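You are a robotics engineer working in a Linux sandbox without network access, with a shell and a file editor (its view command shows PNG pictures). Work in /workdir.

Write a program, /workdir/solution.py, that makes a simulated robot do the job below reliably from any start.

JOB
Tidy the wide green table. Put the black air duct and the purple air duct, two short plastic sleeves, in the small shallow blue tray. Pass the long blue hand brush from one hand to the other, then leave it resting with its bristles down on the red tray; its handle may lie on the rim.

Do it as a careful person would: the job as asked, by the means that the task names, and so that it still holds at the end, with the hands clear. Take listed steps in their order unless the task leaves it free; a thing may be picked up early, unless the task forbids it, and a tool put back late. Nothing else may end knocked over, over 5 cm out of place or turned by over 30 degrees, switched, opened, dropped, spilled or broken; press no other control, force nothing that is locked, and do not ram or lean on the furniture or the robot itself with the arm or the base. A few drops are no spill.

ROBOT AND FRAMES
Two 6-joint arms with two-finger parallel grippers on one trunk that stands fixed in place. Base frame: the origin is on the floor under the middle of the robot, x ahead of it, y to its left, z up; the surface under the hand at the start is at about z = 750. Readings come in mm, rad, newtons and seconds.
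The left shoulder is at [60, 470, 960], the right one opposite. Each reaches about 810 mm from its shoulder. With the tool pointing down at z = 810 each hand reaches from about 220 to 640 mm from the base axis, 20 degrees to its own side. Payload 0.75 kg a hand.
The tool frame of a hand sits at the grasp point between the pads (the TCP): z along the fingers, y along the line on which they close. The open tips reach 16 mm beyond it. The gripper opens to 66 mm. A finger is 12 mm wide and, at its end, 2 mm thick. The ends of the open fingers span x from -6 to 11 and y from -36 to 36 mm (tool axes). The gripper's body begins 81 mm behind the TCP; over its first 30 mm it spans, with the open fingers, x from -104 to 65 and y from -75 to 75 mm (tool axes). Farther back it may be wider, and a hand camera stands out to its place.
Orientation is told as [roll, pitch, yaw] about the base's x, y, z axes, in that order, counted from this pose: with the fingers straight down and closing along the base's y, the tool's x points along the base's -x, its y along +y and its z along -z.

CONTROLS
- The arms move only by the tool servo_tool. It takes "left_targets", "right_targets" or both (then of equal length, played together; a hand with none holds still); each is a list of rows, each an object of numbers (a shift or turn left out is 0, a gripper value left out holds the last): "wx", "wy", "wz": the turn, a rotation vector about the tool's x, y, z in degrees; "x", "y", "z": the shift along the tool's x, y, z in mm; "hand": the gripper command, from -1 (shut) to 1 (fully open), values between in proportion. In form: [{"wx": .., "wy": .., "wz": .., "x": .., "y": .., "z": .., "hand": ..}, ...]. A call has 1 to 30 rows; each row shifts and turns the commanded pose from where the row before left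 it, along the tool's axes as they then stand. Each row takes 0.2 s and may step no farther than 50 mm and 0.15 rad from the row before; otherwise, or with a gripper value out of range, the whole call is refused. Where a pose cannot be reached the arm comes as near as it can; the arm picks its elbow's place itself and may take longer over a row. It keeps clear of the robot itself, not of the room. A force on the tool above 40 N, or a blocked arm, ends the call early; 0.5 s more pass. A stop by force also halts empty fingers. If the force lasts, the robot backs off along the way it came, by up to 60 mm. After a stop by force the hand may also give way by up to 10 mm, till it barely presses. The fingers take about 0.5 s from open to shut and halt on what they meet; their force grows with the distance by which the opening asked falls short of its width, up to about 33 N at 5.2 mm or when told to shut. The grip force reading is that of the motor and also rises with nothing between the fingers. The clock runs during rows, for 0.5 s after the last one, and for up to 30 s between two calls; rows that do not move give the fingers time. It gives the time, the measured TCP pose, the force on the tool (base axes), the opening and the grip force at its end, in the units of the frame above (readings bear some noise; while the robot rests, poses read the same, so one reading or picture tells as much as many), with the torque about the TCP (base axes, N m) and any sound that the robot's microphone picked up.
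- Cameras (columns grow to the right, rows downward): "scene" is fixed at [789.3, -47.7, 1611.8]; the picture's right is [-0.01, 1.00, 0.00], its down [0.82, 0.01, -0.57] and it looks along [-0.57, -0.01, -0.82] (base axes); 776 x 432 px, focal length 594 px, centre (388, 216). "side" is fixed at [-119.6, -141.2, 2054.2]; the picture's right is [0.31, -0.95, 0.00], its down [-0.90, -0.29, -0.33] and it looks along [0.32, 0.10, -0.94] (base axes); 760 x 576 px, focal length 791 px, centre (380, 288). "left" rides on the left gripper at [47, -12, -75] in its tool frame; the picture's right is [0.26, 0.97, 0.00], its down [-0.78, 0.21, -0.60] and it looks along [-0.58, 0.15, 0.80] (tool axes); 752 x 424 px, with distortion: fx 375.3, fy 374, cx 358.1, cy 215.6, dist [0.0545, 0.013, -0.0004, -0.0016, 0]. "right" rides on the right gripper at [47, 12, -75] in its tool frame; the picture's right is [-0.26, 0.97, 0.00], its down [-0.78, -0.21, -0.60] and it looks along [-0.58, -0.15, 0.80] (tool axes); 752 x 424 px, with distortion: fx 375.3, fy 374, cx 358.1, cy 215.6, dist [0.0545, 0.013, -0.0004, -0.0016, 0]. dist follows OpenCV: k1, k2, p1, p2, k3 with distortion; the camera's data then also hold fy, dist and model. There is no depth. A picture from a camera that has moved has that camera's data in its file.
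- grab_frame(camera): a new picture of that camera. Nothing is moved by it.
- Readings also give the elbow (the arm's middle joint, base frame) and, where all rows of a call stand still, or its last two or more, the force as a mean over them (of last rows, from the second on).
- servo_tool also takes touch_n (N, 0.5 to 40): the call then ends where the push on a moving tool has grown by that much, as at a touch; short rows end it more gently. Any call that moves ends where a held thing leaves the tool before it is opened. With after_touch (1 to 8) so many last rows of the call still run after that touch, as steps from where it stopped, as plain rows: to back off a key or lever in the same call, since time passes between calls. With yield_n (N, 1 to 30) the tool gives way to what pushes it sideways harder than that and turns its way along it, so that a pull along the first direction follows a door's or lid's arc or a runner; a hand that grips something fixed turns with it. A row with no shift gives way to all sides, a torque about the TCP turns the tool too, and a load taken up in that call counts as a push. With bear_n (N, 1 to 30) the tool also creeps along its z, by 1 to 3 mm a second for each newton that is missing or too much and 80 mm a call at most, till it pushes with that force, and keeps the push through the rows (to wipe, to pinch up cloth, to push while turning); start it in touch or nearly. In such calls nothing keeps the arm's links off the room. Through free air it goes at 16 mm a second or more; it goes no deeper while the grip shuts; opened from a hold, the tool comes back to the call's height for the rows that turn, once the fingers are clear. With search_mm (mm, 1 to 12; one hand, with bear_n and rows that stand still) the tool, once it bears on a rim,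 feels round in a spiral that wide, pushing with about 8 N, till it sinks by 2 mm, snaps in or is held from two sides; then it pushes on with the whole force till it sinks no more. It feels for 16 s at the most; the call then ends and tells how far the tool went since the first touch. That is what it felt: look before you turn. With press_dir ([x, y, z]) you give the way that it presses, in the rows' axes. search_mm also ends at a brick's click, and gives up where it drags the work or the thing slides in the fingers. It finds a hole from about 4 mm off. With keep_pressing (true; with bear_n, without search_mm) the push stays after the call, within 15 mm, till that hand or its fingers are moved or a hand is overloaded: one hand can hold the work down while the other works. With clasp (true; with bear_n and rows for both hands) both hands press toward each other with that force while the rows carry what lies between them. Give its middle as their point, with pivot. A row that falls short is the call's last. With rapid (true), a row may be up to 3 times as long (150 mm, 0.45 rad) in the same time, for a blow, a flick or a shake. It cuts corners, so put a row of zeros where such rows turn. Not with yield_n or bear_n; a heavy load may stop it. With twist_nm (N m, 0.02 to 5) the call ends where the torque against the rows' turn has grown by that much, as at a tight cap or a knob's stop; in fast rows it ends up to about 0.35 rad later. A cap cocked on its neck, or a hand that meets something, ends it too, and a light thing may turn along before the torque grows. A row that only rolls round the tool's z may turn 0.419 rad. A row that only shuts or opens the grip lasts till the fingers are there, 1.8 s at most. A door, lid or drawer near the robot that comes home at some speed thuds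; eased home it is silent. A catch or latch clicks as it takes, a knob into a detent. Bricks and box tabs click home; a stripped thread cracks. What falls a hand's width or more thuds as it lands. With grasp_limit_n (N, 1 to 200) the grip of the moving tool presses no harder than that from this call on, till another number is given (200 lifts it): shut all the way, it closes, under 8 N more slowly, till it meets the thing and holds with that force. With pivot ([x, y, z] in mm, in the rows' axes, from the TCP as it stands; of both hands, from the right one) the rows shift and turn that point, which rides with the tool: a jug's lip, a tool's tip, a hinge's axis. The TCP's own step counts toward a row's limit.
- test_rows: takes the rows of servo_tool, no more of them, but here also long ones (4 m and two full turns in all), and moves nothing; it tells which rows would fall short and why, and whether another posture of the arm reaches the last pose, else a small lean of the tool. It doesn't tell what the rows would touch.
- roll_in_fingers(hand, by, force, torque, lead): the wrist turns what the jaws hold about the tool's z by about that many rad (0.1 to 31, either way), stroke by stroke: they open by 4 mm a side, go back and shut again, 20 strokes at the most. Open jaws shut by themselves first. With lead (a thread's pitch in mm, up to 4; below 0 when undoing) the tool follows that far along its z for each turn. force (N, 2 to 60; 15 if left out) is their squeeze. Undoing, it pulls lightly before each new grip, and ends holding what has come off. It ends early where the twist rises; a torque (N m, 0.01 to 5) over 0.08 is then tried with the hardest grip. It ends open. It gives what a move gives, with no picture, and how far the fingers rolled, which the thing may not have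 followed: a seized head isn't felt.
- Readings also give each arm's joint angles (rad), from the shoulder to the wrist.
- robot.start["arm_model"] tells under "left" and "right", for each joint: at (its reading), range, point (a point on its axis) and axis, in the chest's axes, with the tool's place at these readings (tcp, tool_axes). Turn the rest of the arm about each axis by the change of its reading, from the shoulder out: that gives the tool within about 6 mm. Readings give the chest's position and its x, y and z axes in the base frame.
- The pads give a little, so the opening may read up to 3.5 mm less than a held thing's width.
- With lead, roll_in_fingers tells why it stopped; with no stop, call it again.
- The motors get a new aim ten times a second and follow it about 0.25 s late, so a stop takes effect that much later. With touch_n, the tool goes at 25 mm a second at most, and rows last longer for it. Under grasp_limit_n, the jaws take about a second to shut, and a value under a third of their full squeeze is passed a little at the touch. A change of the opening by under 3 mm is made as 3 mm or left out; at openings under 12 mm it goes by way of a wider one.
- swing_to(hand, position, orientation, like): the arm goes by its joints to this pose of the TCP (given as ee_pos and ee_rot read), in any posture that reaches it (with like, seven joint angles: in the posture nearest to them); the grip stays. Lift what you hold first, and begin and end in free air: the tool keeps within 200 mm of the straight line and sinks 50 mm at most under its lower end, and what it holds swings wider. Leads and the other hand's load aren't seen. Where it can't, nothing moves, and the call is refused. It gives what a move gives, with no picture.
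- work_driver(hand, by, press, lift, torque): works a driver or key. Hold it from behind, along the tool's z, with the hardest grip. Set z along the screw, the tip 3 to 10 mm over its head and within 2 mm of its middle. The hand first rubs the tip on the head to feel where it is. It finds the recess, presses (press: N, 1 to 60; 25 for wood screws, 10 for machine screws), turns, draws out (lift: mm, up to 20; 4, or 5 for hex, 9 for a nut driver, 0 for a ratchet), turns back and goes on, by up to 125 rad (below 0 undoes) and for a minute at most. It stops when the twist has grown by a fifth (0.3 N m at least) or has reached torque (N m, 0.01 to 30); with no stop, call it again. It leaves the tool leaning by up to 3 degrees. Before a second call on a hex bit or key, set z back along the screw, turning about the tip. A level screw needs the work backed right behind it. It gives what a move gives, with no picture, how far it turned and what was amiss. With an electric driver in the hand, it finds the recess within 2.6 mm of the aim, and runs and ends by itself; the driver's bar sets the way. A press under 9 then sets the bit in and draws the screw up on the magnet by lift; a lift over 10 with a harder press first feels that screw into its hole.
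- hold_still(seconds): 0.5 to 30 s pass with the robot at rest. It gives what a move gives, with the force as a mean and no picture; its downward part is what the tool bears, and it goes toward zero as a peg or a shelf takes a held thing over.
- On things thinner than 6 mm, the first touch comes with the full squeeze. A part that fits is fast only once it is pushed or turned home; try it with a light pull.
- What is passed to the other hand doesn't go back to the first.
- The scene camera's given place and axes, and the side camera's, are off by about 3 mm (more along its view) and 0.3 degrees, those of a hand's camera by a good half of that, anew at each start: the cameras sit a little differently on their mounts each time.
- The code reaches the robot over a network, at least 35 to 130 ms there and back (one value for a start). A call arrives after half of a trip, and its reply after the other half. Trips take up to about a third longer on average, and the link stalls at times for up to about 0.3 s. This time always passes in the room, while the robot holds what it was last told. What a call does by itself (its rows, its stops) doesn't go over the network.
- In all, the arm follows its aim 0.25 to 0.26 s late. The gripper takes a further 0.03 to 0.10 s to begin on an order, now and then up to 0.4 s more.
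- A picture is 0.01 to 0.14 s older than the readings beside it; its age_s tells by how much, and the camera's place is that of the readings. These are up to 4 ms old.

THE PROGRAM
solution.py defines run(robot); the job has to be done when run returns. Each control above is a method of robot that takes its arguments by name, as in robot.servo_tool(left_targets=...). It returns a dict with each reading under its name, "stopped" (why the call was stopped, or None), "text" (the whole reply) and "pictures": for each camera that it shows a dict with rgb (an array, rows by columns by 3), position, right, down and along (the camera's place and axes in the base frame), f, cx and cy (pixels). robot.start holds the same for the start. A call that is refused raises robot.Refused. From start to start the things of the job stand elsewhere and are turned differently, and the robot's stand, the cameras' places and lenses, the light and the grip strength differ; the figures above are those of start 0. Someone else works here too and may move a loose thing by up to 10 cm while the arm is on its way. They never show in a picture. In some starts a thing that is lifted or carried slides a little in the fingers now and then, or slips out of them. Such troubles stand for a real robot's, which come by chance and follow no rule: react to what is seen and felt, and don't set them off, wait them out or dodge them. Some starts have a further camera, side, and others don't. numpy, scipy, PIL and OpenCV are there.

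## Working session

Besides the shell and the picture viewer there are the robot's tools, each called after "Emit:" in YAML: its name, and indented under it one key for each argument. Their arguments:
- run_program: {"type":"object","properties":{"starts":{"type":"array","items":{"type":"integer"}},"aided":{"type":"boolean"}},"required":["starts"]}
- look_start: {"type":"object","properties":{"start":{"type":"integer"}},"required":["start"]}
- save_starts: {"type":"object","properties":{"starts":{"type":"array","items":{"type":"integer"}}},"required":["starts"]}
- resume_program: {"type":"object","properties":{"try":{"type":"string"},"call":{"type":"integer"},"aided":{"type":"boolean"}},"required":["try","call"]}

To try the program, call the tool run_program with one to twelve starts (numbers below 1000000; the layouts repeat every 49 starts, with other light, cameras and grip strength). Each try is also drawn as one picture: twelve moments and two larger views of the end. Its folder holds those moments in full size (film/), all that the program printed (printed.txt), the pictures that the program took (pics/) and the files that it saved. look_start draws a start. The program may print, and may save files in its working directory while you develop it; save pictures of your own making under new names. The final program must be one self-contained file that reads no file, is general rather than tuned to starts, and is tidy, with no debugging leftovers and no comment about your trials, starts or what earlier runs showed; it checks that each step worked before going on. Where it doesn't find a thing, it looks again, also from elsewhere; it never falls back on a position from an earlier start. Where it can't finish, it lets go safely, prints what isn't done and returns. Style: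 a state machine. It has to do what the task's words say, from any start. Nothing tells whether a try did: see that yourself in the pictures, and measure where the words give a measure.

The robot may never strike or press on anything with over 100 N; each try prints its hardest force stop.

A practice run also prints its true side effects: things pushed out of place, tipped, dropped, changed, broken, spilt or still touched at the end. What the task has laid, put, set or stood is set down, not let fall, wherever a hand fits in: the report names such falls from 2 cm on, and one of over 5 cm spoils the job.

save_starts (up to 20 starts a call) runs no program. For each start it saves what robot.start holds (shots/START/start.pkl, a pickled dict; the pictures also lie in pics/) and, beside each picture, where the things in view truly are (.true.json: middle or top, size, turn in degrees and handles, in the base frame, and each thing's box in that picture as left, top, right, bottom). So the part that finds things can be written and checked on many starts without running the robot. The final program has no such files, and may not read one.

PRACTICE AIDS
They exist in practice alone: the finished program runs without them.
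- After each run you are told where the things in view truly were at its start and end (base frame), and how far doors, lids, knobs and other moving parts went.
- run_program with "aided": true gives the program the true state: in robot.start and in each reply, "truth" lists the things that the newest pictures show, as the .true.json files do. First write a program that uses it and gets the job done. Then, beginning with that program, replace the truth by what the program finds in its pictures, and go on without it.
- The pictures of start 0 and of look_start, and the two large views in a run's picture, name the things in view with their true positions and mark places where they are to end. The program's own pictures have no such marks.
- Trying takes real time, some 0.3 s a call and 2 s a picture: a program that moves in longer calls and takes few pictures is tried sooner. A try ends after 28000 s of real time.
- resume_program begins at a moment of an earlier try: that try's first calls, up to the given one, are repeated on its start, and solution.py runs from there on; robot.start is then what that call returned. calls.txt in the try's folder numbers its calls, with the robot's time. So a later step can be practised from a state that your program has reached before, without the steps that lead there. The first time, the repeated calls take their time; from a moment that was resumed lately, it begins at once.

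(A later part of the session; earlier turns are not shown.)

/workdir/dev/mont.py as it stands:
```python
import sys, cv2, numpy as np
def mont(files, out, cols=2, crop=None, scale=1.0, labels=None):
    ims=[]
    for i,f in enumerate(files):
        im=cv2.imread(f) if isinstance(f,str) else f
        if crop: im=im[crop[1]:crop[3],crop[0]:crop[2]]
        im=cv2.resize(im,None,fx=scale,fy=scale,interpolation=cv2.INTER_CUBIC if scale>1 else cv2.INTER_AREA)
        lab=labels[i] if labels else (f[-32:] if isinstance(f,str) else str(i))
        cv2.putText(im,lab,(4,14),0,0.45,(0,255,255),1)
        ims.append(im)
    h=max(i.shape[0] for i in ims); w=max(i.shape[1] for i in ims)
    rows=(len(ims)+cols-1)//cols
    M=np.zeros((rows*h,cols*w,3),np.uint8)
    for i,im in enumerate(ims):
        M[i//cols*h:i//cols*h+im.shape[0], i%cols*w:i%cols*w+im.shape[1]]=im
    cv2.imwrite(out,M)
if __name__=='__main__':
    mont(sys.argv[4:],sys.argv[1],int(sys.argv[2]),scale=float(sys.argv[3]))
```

View /workdir/dev/m1.png

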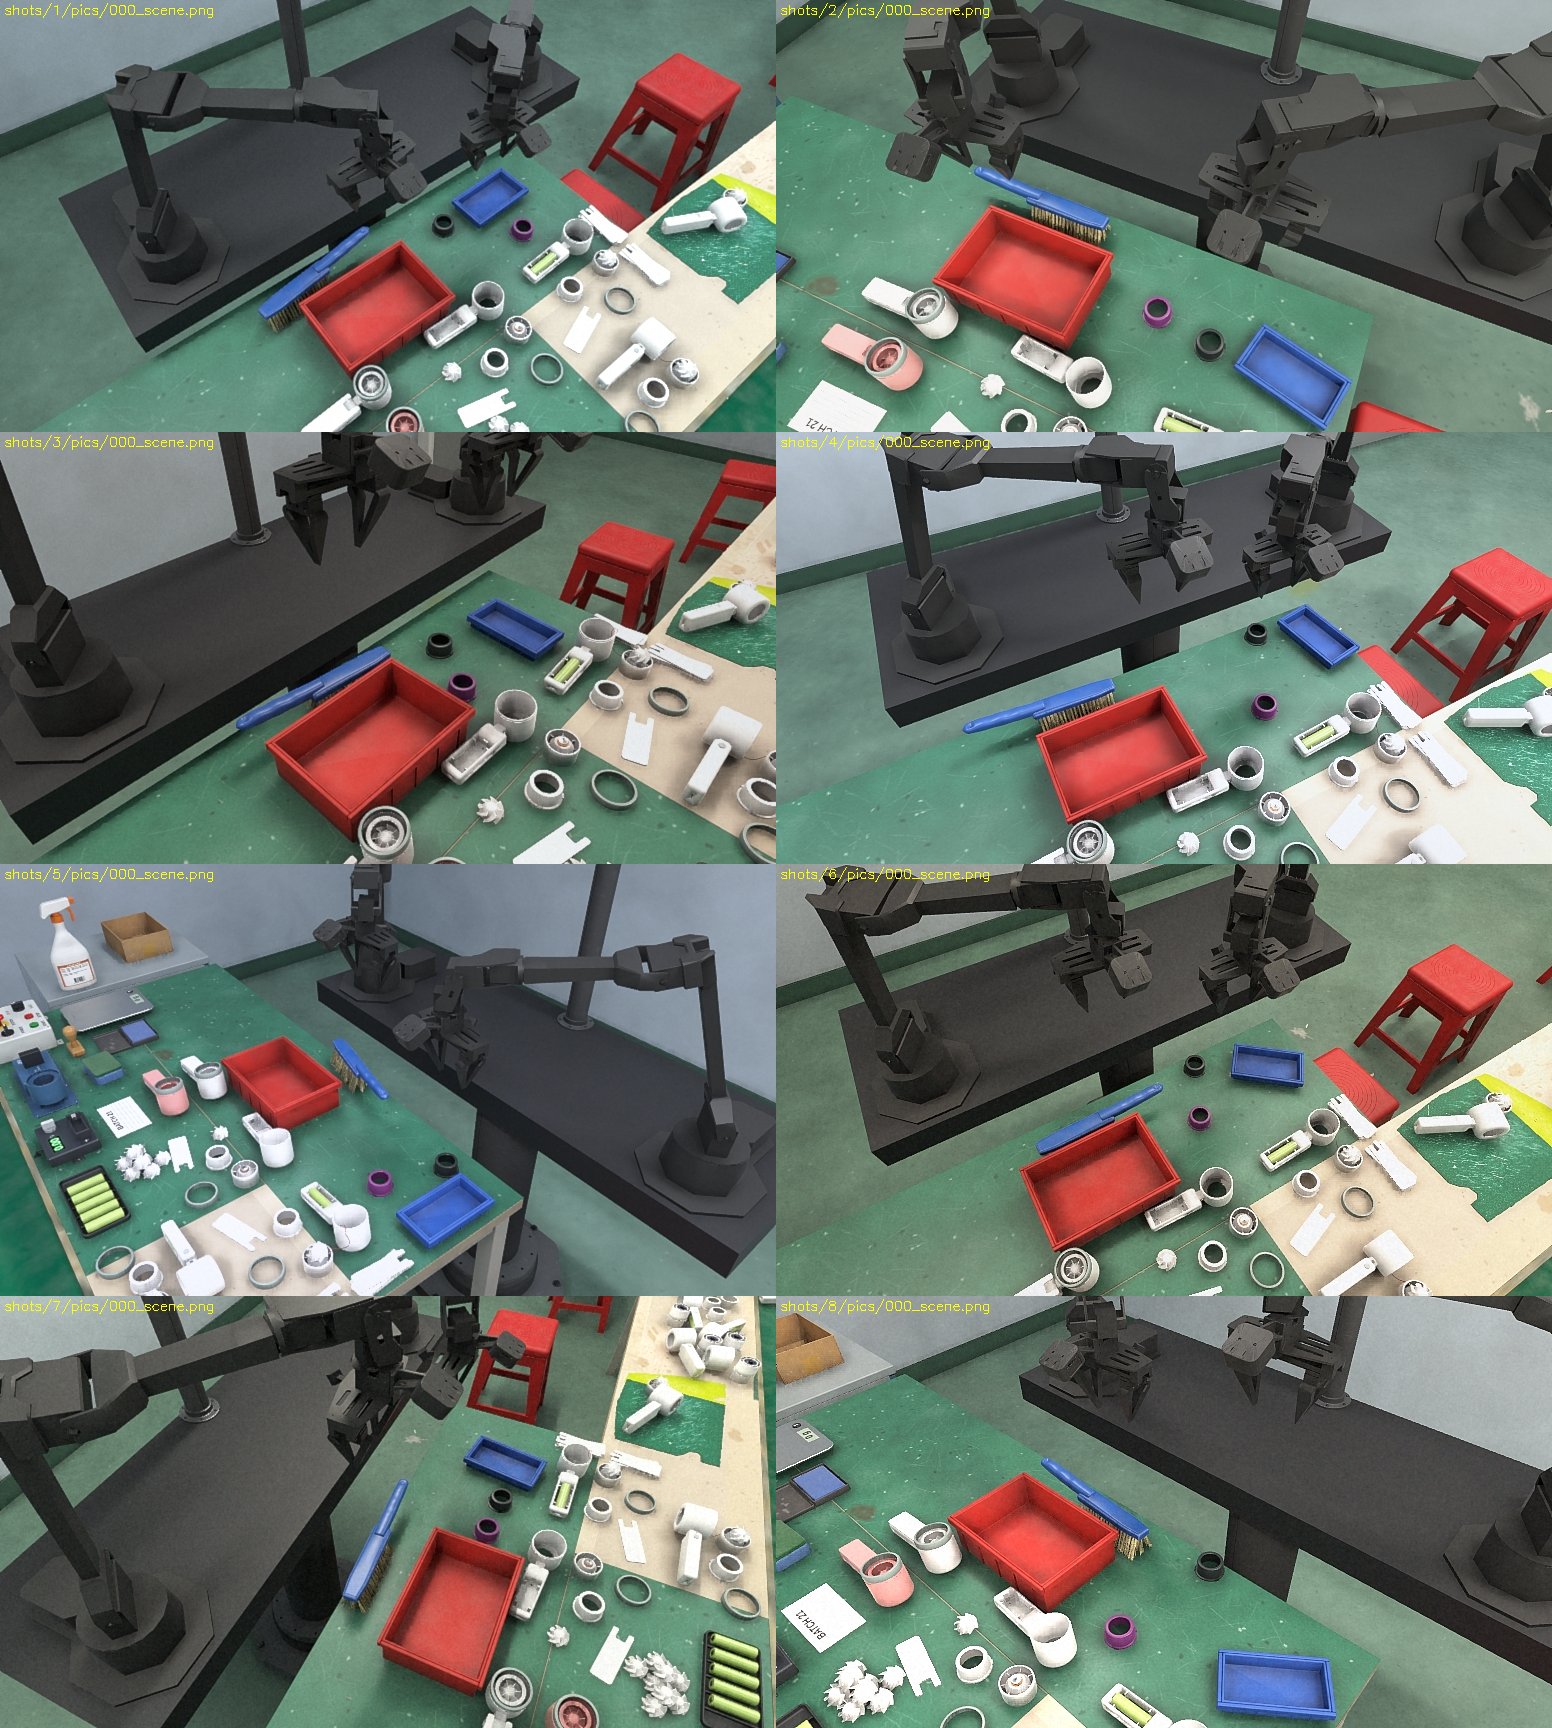

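View /workdir/dev/m2.png

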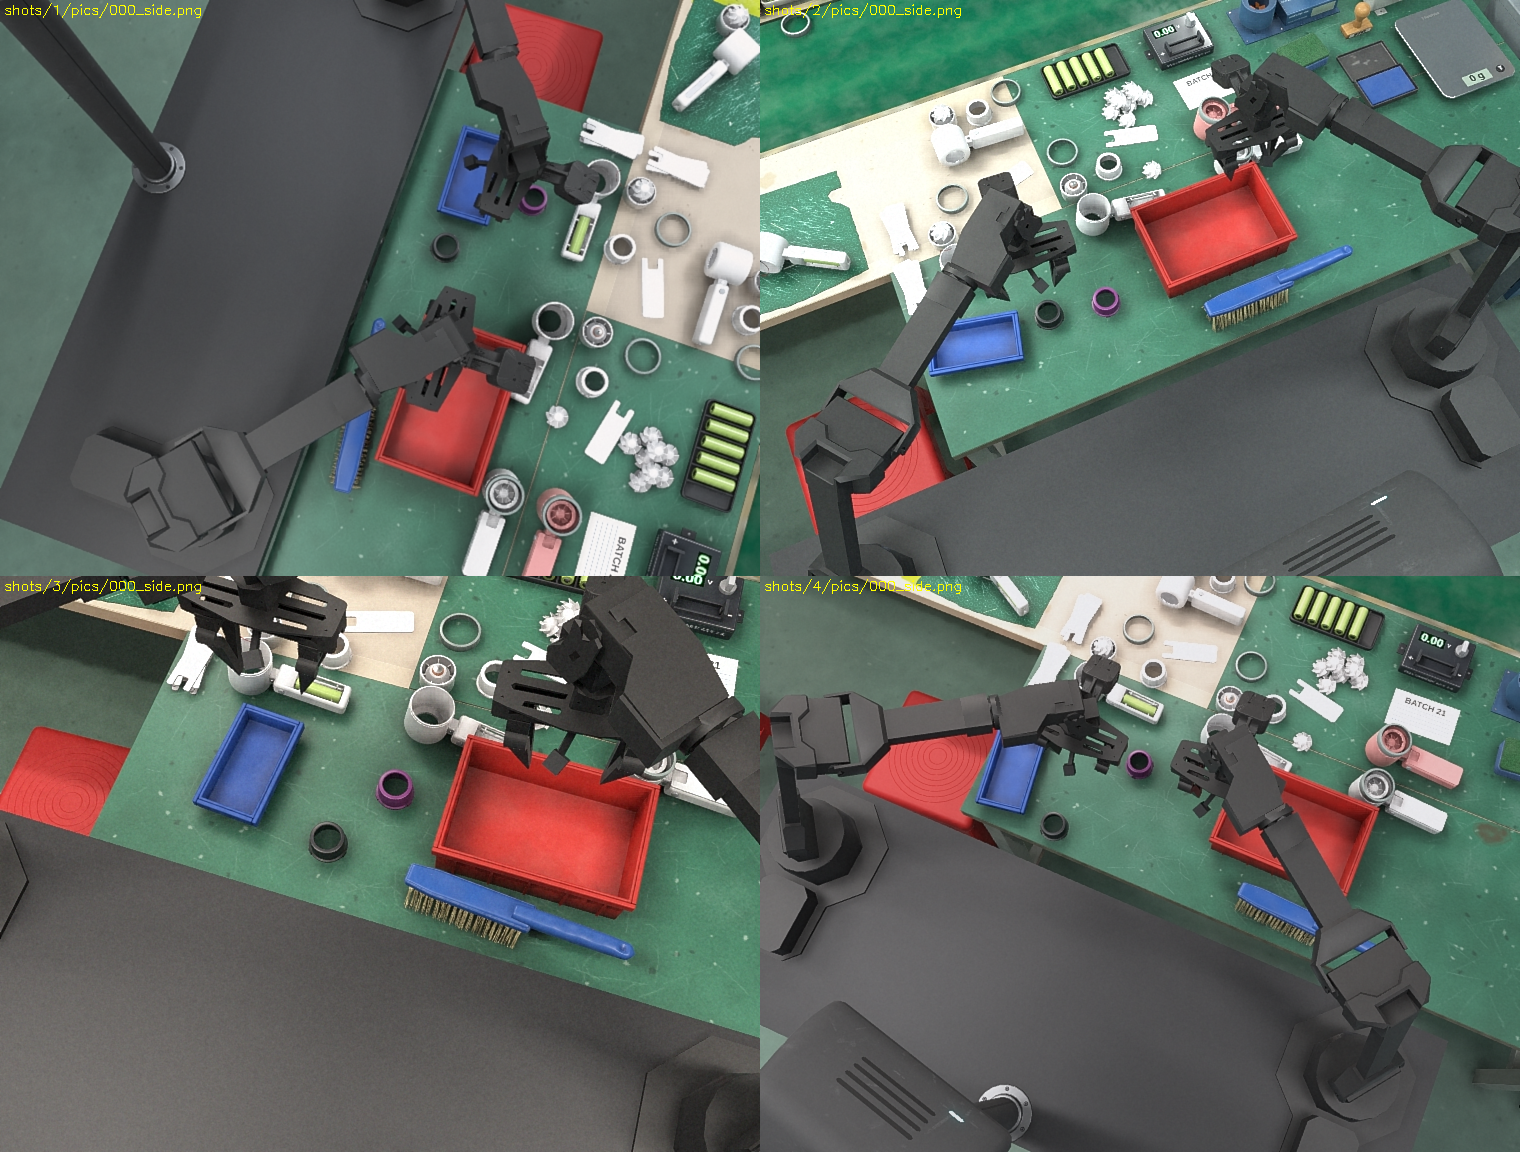

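```bash
cd /workdir; cat > dev/crops.py <<'EOF'
import json,sys,cv2,numpy as np
sys.path.insert(0,'dev')
from mont import mont
name=sys.argv[1]; cam=sys.argv[2]; starts=list(map(int,sys.argv[5:])); sz=int(sys.argv[3]); cols=int(sys.argv[4])
ims=[];labs=[]
for s in starts:
    im=cv2.imread(f'shots/{s}/pics/000_{cam}.png')
    for t in json.load(open(f'shots/{s}/pics/000_{cam}.true.json'))['things']:
        if t['name']==name and 'box' in t and t['centre'][0]<490 and t['tilt']==0:
            l,tp,r,b=t['box']; c=((l+r)//2,(tp+b)//2); h=max(r-l,b-tp)//2+10
            cr=cv2.getRectSubPix(im,(2*h,2*h),c)
            ims.append(cv2.resize(cr,(sz,sz),interpolation=cv2.INTER_CUBIC)); labs.append(f'{s} {cam}')
mont(ims,'dev/crop.png',cols,labels=labs)
EOF
python3 dev/crops.py "hand brush" side 520 3 3 2 8 13 20 27; cp dev/crop.png dev/c1.png;  python3 dev/crops.py "air duct" left 300 5 0 1 2 3 4 5 6 7 8 9 10 13 16
```

```text
(no output)
```

View /workdir/dev/c1.png

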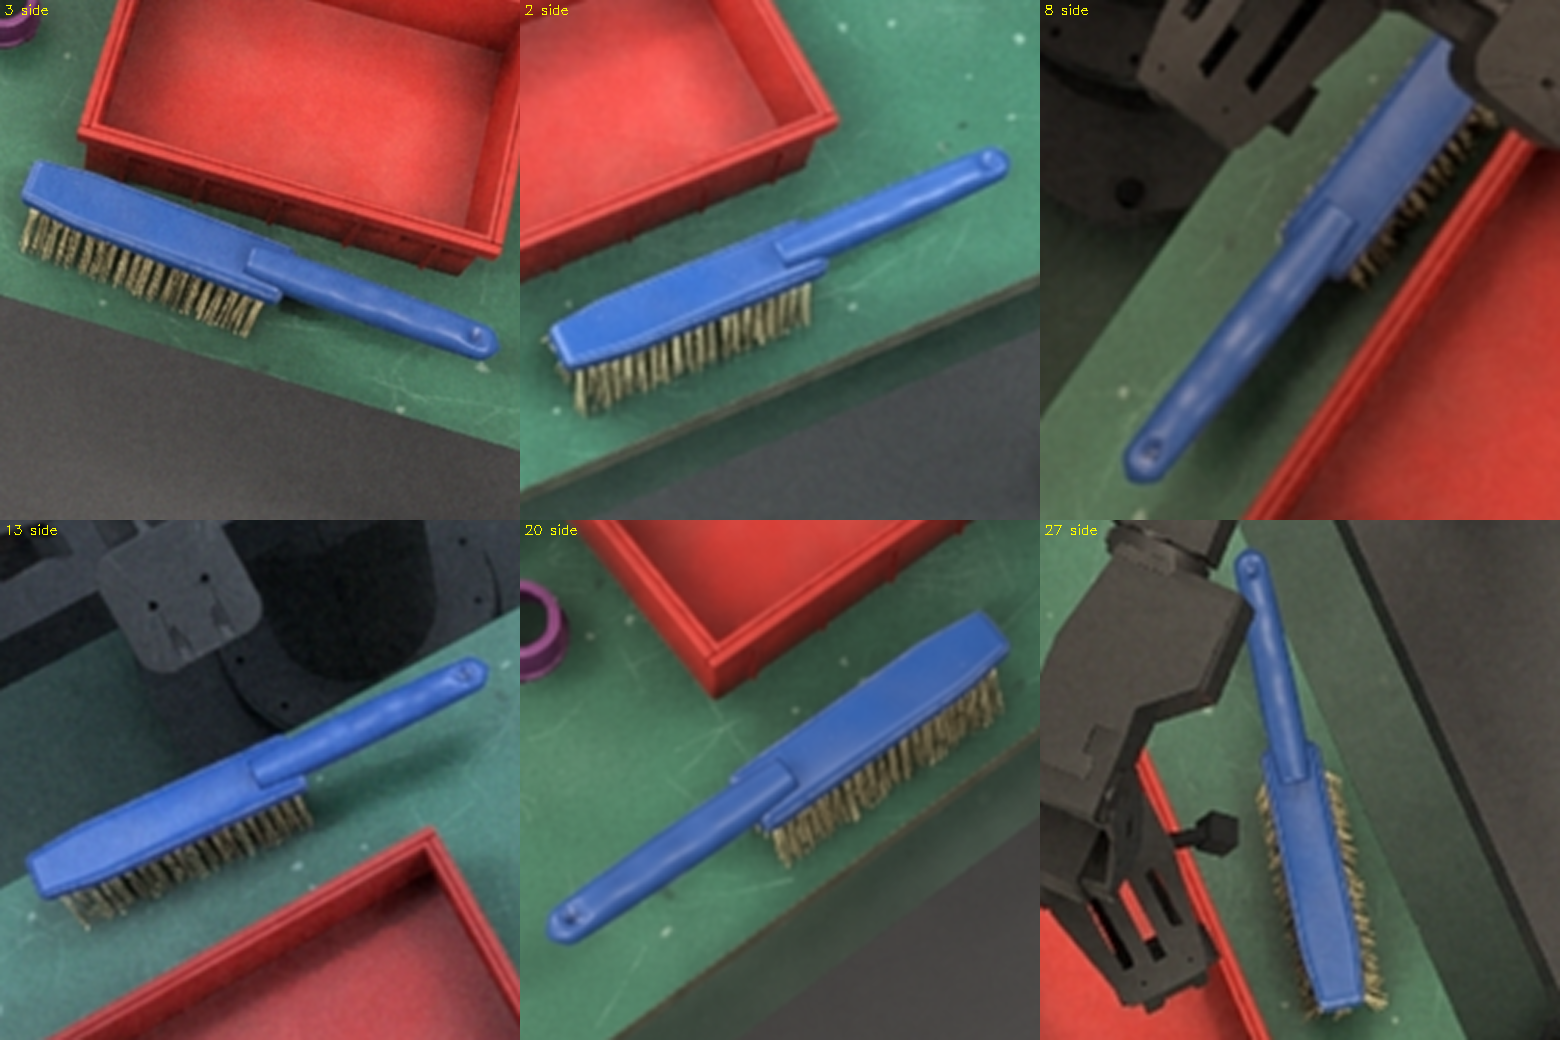

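View /workdir/dev/crop.png

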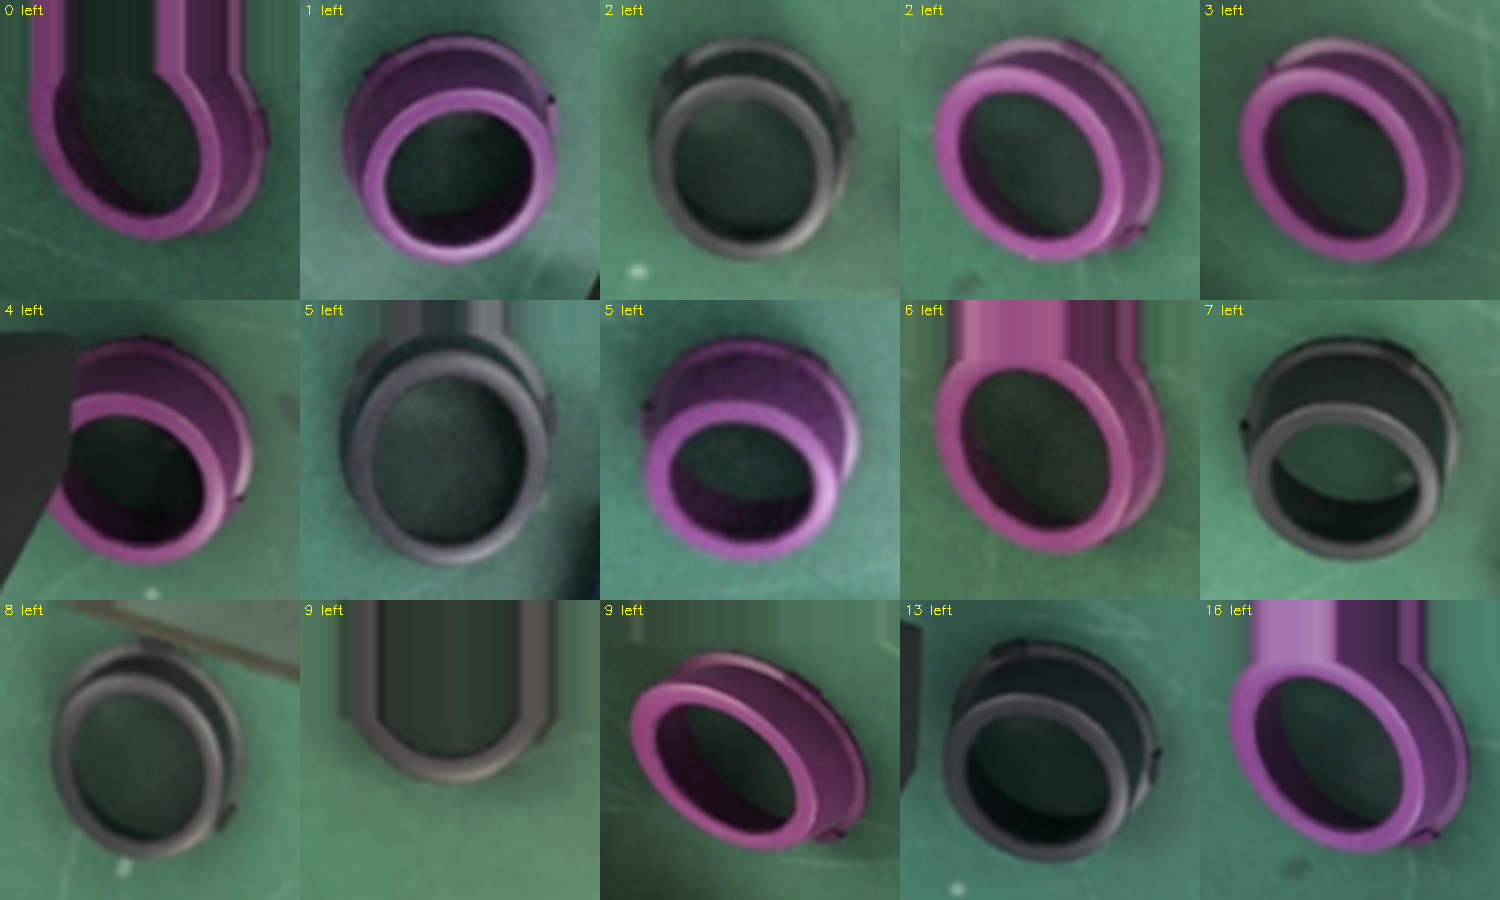

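```bash
cd /workdir; cat > dev/base.py <<'EOF'
import math, time, pickle
import numpy as np, cv2
from scipy.spatial.transform import Rotation as Rot, Slerp
DOWN=np.diag([-1.,1.,-1.])
def rot_of(rpy): return Rot.from_euler('xyz',rpy).as_matrix()@DOWN
def rpy_of(R): return Rot.from_matrix(R@DOWN).as_euler('xyz')
def tool(yaw=0,lean=0,side=0):
    return Rot.from_euler('ZYX',[yaw,-lean,side],degrees=True).as_matrix()@DOWN
def rows_between(p,R,p1,R1,step=30,turn=0.12,hand=None):
    rv=Rot.from_matrix(R.T@R1).as_rotvec()
    n=max(1,int(math.ceil(max(np.linalg.norm(p1-p)/step,np.linalg.norm(rv)/turn))))
    rows=[];Rk=R
    for k in range(n):
        d=Rk.T@((p1-p)/n); w=np.degrees(rv/n)
        r=dict(x=d[0],y=d[1],z=d[2],wx=w[0],wy=w[1],wz=w[2])
        if hand is not None: r['hand']=hand
        rows.append({k:float(v) for k,v in r.items()}); Rk=Rk@Rot.from_rotvec(rv/n).as_matrix()
    return rows
EOF
cat dev/base.py > solution.py; cat >> solution.py <<'EOF'
def run(robot):
    s=robot.start
    cmd={h:(np.array(s[h+'_ee_pos']),rot_of(s[h+'_ee_rot'])) for h in('left','right')}
    log=[]
    def go(h,p,R,hand=None,pic=True,**kw):
        p=np.array(p,float)
        rows=rows_between(*cmd[h],p,R,hand=hand)
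        t=time.time()
        while rows:
            r=robot.servo_tool(**{h+'_targets':rows[:30]},**kw); rows=rows[30:]
        cmd[h]=(p,R)
        e=np.array(r[h+'_ee_pos'])-p; er=np.degrees(Rot.from_matrix(rot_of(r[h+'_ee_rot'])@R.T).as_rotvec())
        print(h,p,'err',e.round(1),er.round(1),'F',r[h+'_ft_force'],'w',r[h+'_grip_width'],r['stopped'],list(r['pictures']),'t',r['time_s'],round(time.time()-t,2))
        if pic:
            t=time.time()
            g=robot.grab_frame(camera=h); log.append(g); print('   grab',round(time.time()-t,2),g['time_s'] if 'time_s' in g else None, list(g.keys()) if len(log)==1 else '')
        return r
    r=go('left',*cmd['left'],pic=False); print(r['text'])
    r=go('left',*cmd['left'],pic=False)
    r=go('left',*cmd['left'],pic=False)
    go('left',[330,180,950],tool(0))
    go('left',[330,180,880],tool(0))
    go('left',[300,120,950],tool(0,-20))
    go('left',[300,70,880],tool(0))
    go('left',[325,70,840],tool(0))
    go('left',[325,70,810],tool(0))
    go('left',[412,55,830],tool(0))
    go('left',[370,70,830],tool(-60,30))
    go('left',[330,200,950],tool(-60,0))
    go('left',[330,300,1000],tool(0,0),hand=0)
    go('left',[330,300,1000],tool(0,0),hand=-1)
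    go('right',[290,-140,1000],tool(0,-20))
    go('right',[290,-140,920],tool(0,0))
    go('right',[310,-200,950],tool(90,-20))
    go('right',[310,-200,900],tool(90,0))
    go('right',[310,-200,860],tool(90,20))
    go('right',[310,-100,880],tool(90,0))
    go('right',[250,-100,900],tool(0,10))
    go('right',[380,-200,1000],tool(0,-20))
    go('right',[400,-100,900],tool(180-15,0))
    log.append(robot.grab_frame(camera='scene'))
    pickle.dump(log,open('log.pkl','wb'))
EOF
```

```text
(no output)
```

Emit:
run_program:
  starts: [0]
  aided: true

```text
start 0: the program ran to its end; ended at 42 s after 44 calls; force stops 0; side effects: none; picture: runs/004_start0/film.png
truly, at the start (base frame, mm): air duct middle [325.0, 70.0, 763.0], turned 175.0 degrees; blue tray middle [391.0, 182.0, 764.0], turned 20.0 degrees; air duct middle [412.0, 55.0, 763.0], turned 106.0 degrees; hand brush middle [310.0, -139.0, 789.0], turned -90.0 degrees; red reject tray middle [425.0, -200.0, 785.0], turned -90.0 degrees; fan power button middle [526.0, 195.0, 773.0], slid to -0.0 (shut 0.0, open 2.0); fan housing middle [545.0, 190.0, 774.0], turned -90.0 degrees; battery cell middle [545.0, 147.0, 768.0], turned -90.0 degrees; motor lead middle [574.0, 261.0, 789.0]; trim ring middle [550.0, -309.0, 816.0], turned -90.0 degrees; impeller middle [622.0, 255.0, 789.0], turned -90.0 degrees; handle cover middle [548.0, 336.0, 760.0], turned -6.0 degrees; air duct middle [550.0, -306.0, 799.0], turned -90.0 degrees; impeller middle [550.0, -306.0, 797.0], turned -90.0 degrees; air duct middle [620.0, 150.0, 763.0], turned -90.0 degrees; handle cover middle [551.0, 336.0, 754.0], turned -3.0 degrees
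truly, at the end (base frame, mm): air duct middle [325.0, 70.0, 763.0], turned 175.0 degrees; blue tray middle [391.0, 182.0, 764.0], turned 20.0 degrees; air duct middle [412.0, 55.0, 763.0], turned 106.0 degrees; hand brush middle [310.0, -139.0, 789.0], turned -90.0 degrees; red reject tray middle [425.0, -200.0, 785.0], turned -90.0 degrees; fan housing middle [539.0, -70.0, 774.0], turned -95.0 degrees; cell spring middle [533.0, -146.0, 764.0], slid to -0.0 (shut 0.0, open 3.0); trim ring middle [550.0, -309.0, 816.0], turned -90.0 degrees; motor shaft middle [622.0, -5.0, 780.0], turned to 0.0 degrees (shut 0.0, open 360.0); air duct middle [550.0, -306.0, 799.0], turned -90.0 degrees; impeller middle [550.0, -306.0, 797.0], turned -90.0 degrees; motor core middle [622.0, -5.0, 764.0], turned -90.0 degrees; air duct middle [642.0, -85.0, 763.0], turned -90.0 degrees; battery cell middle [545.0, 147.0, 768.0], turned -90.0 degrees; hand fan middle [550.0, -361.0, 774.0], turned -90.0 degrees; fan housing middle [545.0, 190.0, 774.0], turned -90.0 degrees
truly, parts that move: fan power button slides from 0 (shut) to 2 (open) mm: -0 at the start, -0 to -0 on the way, -0 at the end; cell spring slides from 0 (shut) to 3 (open) mm: 1.3 at the start, -0 to 1.3 on the way, -0 at the end; motor shaft turns from 0 (shut) to 360 (open) degrees: 0 at the start, 0 to 0 on the way, 0 at the end
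one [] t 4.0 1.35
   grab 1.24 None ['stopped', 'text', 'taken', 'truth', 'pictures']
left [330. 180. 880.] err [ 1.5 -2.1  9.2] [-0.7 -0.4  0.1] F [1.2, -0.2, 6.2] w 66.1 None [] t 5.4 1.41
   grab 1.04 None 
left [300. 120. 950.] err [2.4 1.2 4. ] [ 0.  -0.8  0. ] F [-9.2, 11.1, -2.8] w 66.1 None [] t 6.9 1.37
   grab 0.89 None 
left [300.  70. 880.] err [ 1.5 -2.9  8.2] [-0.6  0.1  0.2] F [2.0, -1.8, 5.8] w 66.1 None [] t 8.2 1.2
   grab 0.85 None 
left [325.  70. 840.] err [-1.6  0.1  4.7] [0.4 0.  0.1] F [-8.0, 11.8, 2.4] w 66.1 None [] t 9.3 0.84
   grab 0.77 None 
left [325.  70. 810.] err [ 1.7 -2.7  9.1] [-0.2 -0.4  0.1] F [1.1, -3.2, 5.4] w 66.1 None [] t 10.2 0.58
   grab 0.9 None 
left [412.  55. 830.] err [ 0.3 -1.3  2.6] [ 0.1 -0.3  0. ] F [-14.6, 16.5, 0.0] w 66.1 None [] t 11.7 1.6
   grab 1.06 None 
left [370.  70. 830.] err [ -1.3   1.8 -10.9] [ 1.5  0.7 -0.2] F [8.2, -11.5, -5.8] w 66.1 None [] t 14.4 2.57
   grab 1.36 None 
left [330. 200. 950.] err [-2.6 -1.5 -9.5] [ 0.6  0.8 -0.1] F [0.0, -0.7, -8.9] w 66.1 None [] t 16.4 2.71
   grab 1.11 None 
left [ 330.  300. 1000.] err [ 1.5 -2.7 -1.8] [ 0.   0.2 -0.3] F [9.2, -7.3, -0.5] w 33.1 None [] t 19.0 2.12
   grab 1.07 None 
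left [ 330.  300. 1000.] err [ 1.1 -2.2 -1.9] [-0.1  0.3  0. ] F [9.1, -7.3, -1.1] w 0.0 None [] t 20.1 1.48
   grab 0.91 None 
right [ 290. -140. 1000.] err [ 1.9 -0.7  6.7] [ 0.5 -1.2  0. ] F [0.2, -1.4, 3.6] w 66.1 None [] t 21.7 1.8
   grab 1.03 None 
right [ 290. -140.  920.] err [-0.4  0.6 -6.6] [-1.  1.  0.] F [9.2, 13.5, -1.9] w 66.1 None [] t 23.0 1.65
   grab 1.05 None 
right [ 310. -200.  950.] err [2.  1.8 0.2] [ 0.5 -0.3 -0.6] F [5.1, 5.9, 0.9] w 66.1 None [] t 26.4 3.49
   grab 1.16 None 
right [ 310. -200.  900.] err [ 0.4  0.2 -6.6] [-1.2  0.5  0.1] F [11.0, 12.2, -2.7] w 66.1 None [] t 27.7 1.22
   grab 0.94 None 
right [ 310. -200.  860.] err [ 0.3  1.1 -2.6] [-0.7  0.5  0.3] F [9.4, 8.3, -4.1] w 66.1 None [] t 28.9 1.49
   grab 1.5 None 
right [ 310. -100.  880.] err [ 1.3 -3.4  3.5] [ 0.7 -0.2  0. ] F [-8.1, -12.4, -0.4] w 66.1 None [] t 30.4 1.44
   grab 0.89 None 
right [ 250. -100.  900.] err [ 1.9 -0.4 -8.7] [-1.2  0.2  0.1] F [6.3, 14.2, -3.5] w 66.1 None [] t 33.8 3.36
   grab 1.13 None 
right [ 380. -200. 1000.] err [-2.4 -1.9  3.5] [ 0.  -0.5  0.1] F [-14.6, -10.3, -4.9] w 66.1 None [] t 35.9 2.27
   grab 0.85 None 
right [ 400. -100.  900.] err [2.8 0.1 6.7] [ 0.3 -0.6 -0.3] F [1.9, 2.1, 4.4] w 66.1 None [] t 41.5 5.86
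   grab 0.99 None
```

```bash
cd /workdir; ls runs runs/004_start0 runs/004_start0/pics | head -60; head -32 runs/004_start0/printed.txt; head -8 runs/004_start0/calls.txt | cut -c1-300; python3 -c "
import pickle
L=pickle.load(open('runs/004_start0/log.pkl','rb'))
print(L[0]['text'], L[0]['taken']); print({k:v for k,v in L[0]['pictures']['left'].items() if k!='rgb'})
print(L[0]['truth'])"
```

```text
runs:
004_start0

runs/004_start0:
calls.txt
film
film.png
log.pkl
pics
printed.txt
solution.py

runs/004_start0/pics:
000_left.json
000_left.png
000_right.json
000_right.png
000_scene.json
000_scene.png
000_side.json
000_side.png
005_left.json
005_left.png
008_left.json
008_left.png
010_left.json
010_left.png
012_left.json
012_left.png
014_left.json
014_left.png
016_left.json
016_left.png
019_left.json
019_left.png
021_left.json
021_left.png
023_left.json
023_left.png
026_left.json
026_left.png
028_left.json
028_left.png
030_right.json
030_right.png
032_right.json
032_right.png
035_right.json
035_right.png
037_right.json
037_right.png
039_right.json
039_right.png
041_right.json
041_right.png
044_right.json
044_right.png
046_right.json
046_right.png
049_right.json
left [ 376.8  181.2 1000.3] err [0. 0. 0.] [0. 0. 0.] F [1.8, -1.7, 2.5] w 66.1 None [] t 1.3 0.99
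time_s: 1.3
left_ee_pos: [376.8, 181.2, 1000.3]
left_ee_rot: [0.005, 0.009, -0.002]
left_ft_force: [1.8, -1.7, 2.5]
left_mean force: [2.48, -1.99, 2.74]
left_torque: [0.31, 0.33, -0.01]
left_grip_width: 66.1
left_finger_force: 0.0
left_joint angles: [0.738, 0.253, 0.0, 1.436, 0.003, 1.464, 0.737]
left_elbow: [157.9, 381.2, 1235.9]
right_ee_pos: [359.4, -214.6, 1068.6]
right_ee_rot: [-0.009, 0.007, 0.0]
right_ft_force: [-1.6, -1.6, -1.1]
right_mean force: [-1.11, -2.02, -0.94]
right_torque: [0.06, 0.06, 0.05]
right_grip_width: 66.1
right_finger_force: 0.1
right_joint angles: [0.707, 0.124, 0.0, 1.386, -0.002, 1.642, 0.705]
right_elbow: [132.9, -406.9, 1250.0]
left joints allow a turn about the tool's z of: [3.665, -2.269]
chest position: [-0.2, -0.2, 959.9]
chest axes: [[1.0, 0.0, 0.0], [0.0, 1.0, 0.0], [0.0, 0.0, 1.0]]
left [ 376.8  181.2 1000.3] err [ 0.   0.  -0.1] [0. 0. 0.] F [2.3, -1.7, 1.6] w 66.1 None [] t 2.0 0.72
left [ 376.8  181.2 1000.3] err [ 0.   0.  -0.1] [0. 0. 0.] F [1.9, -1.7, 2.7] w 66.1 None [] t 2.8 0.96
left [330. 180. 950.] err [ 1.1  2.  -4.6] [0.7 0.9 0.1] F [11.1, -10.1, 0.7] w 66.1 None [] t 4.0 1.35
   grab 1.24 None ['stopped', 'text', 'taken', 'truth', 'pictures']
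left [330. 180. 880.] err [ 1.5 -2.1  9.2] [-0.7 -0.4  0.1] F [1.2, -0.2, 6.2] w 66.1 None [] t 5.4 1.41
   grab 1.04 None 
left [300. 120. 950.] err [2.4 1.2 4. ] [ 0.  -0.8  0. ] F [-9.2, 11.1, -2.8] w 66.1 None [] t 6.9 1.37
   grab 0.89 None 
left [300.  70. 880.] err [ 1.5 -2.9  8.2] [-0.6  0.1  0.2] F [2.0, -1.8, 5.8] w 66.1 None [] t 8.2 1.2
1 1.3 s servo_tool
2 2.0 s servo_tool
3 2.8 s servo_tool
4 4.0 s servo_tool
5 4.0 s grab_frame
6 5.4 s servo_tool
7 5.5 s grab_frame
8 6.9 s servo_tool
taken 
{'position': array([ 284.5,  167.8, 1021.3]), 'right': array([-0.258 ,  0.966 ,  0.0165]), 'down': array([0.7843, 0.1994, 0.5876]), 'along': array([ 0.5643,  0.1645, -0.809 ]), 'f': 375.3, 'cx': 358.1, 'cy': 215.6, 'fy': 374.0, 'dist': array([ 0.0545,  0.013 , -0.0004, -0.0016,  0.    ]), 'model': 'radial', 'age_s': 0.037}
[{'name': 'air duct', 'centre': [325.0, 70.0, 763.0], 'size': [52.0, 49.0, 26.0], 'yaw': 175.0, 'tilt': 0, 'foot_top_z': [750.0, 776.0]}, {'name': 'blue tray', 'centre': [391.0, 182.0, 764.0], 'size': [162.0, 92.0, 28.0], 'yaw': 20.0, 'tilt': 0, 'foot_top_z': [750.0, 778.0]}, {'name': 'air duct', 'centre': [412.0, 55.0, 763.0], 'size': [52.0, 49.0, 26.0], 'yaw': 106.0, 'tilt': 0, 'foot_top_z': [750.0, 776.0]}, {'name': 'hand brush', 'centre': [310.0, -139.0, 789.0], 'size': [284.0, 36.0, 78.0], 'yaw': -90.0, 'tilt': 0, 'foot_top_z': [750.0, 828.0], 'handles': [[310.0, -55.0, 813.0]]}, {'name': 'red reject tray', 'centre': [425.0, -200.0, 785.0], 'size': [252.0, 172.0, 70.0], 'yaw': -90.0, 'tilt': 0, 'foot_top_z': [750.0, 820.0]}, {'name': 'fan power button', 'centre': [526.0, 195.0, 773.0], 'handles': [[524.0, 195.0, 773.0]], 'moves': 'slides', 'axis': [1.0, 0.0, 0.0], 'now': -0.0, 'shut_open': [0.0, 2.0]}, {'name': 'fan housing', 'centre': [545.0, 190.0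, 774.0], 'size': [176.0, 62.0, 56.0], 'yaw': -90.0, 'tilt': 7, 'foot_top_z': [735.0, 814.0]}, {'name': 'battery cell', 'centre': [545.0, 147.0, 768.0], 'size': [65.0, 17.0, 17.0], 'yaw': -90.0, 'tilt': 8, 'foot_top_z': [755.0, 781.0]}, {'name': 'cell spring', 'centre': [545.0, 113.0, 763.0], 'moves': 'slides', 'axis': [0.0, -0.99, -0.13], 'now': 1.3, 'shut_open': [0.0, 3.0]}, {'name': 'motor lead', 'centre': [574.0, 261.0, 789.0], 'corners': [[596.0, 254.0, 771.0], [566.0, 270.0, 781.0], [566.0, 252.0, 811.0], [593.0, 252.0, 771.0]], 'top_z': 813.0}, {'name': 'trim ring', 'centre': [550.0, -309.0, 816.0], 'size': [62.0, 59.0, 12.0], 'yaw': -90.0, 'tilt': 7, 'foot_top_z': [806.0, 826.0]}, {'name': 'handle cover', 'centre': [548.0, 336.0, 760.0], 'size': [104.0, 36.0, 3.0], 'yaw': -6.0, 'tilt': 0, 'foot_top_z': [759.0, 762.0]}, {'name': 'handle cover', 'centre': [551.0, 336.0, 754.0], 'size': [104.0, 36.0, 3.0], 'yaw': -3.0, 'tilt': 0, 'foot_top_z': [753.0, 756.0]}, {'name': 'handle cover', 'centre': [548.0, 338.0, 751.0], 'size': [104.0, 36.0, 3.0], 'yaw': 4.0, 'tilt': 0, 'foot_top_z': [750.0, 753.0]}, {'name': 'handle cover', 'centre': [554.0, 338.0, 757.0], 'size': [104.0, 36.0, 3.0], 'yaw': 7.0, 'tilt': 0, 'foot_top_z': [756.0, 759.0]}, {'name': 'air duct', 'centre': [550.0, -306.0, 799.0], 'size': [52.0, 49.0, 26.0], 'yaw': -90.0, 'tilt': 7, 'foot_top_z': [783.0, 816.0]}]
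```

```bash
cd /workdir/runs/004_start0/pics; python3 ../../../dev/mont.py /workdir/dev/m1.png 2 1 005_left.png 008_left.png 012_left.png 016_left.png 019_left.png 021_left.png 026_left.png 028_left.png;  python3 ../../../dev/mont.py /workdir/dev/m2.png 2 1 0[345]*_right.png; ls
```

```text
000_left.json
000_left.png
000_right.json
000_right.png
000_scene.json
000_scene.png
000_side.json
000_side.png
005_left.json
005_left.png
008_left.json
008_left.png
010_left.json
010_left.png
012_left.json
012_left.png
014_left.json
014_left.png
016_left.json
016_left.png
019_left.json
019_left.png
021_left.json
021_left.png
023_left.json
023_left.png
026_left.json
026_left.png
028_left.json
028_left.png
030_right.json
030_right.png
032_right.json
032_right.png
035_right.json
035_right.png
037_right.json
037_right.png
039_right.json
039_right.png
041_right.json
041_right.png
044_right.json
044_right.png
046_right.json
046_right.png
049_right.json
049_right.png
050_scene.json
050_scene.png
```

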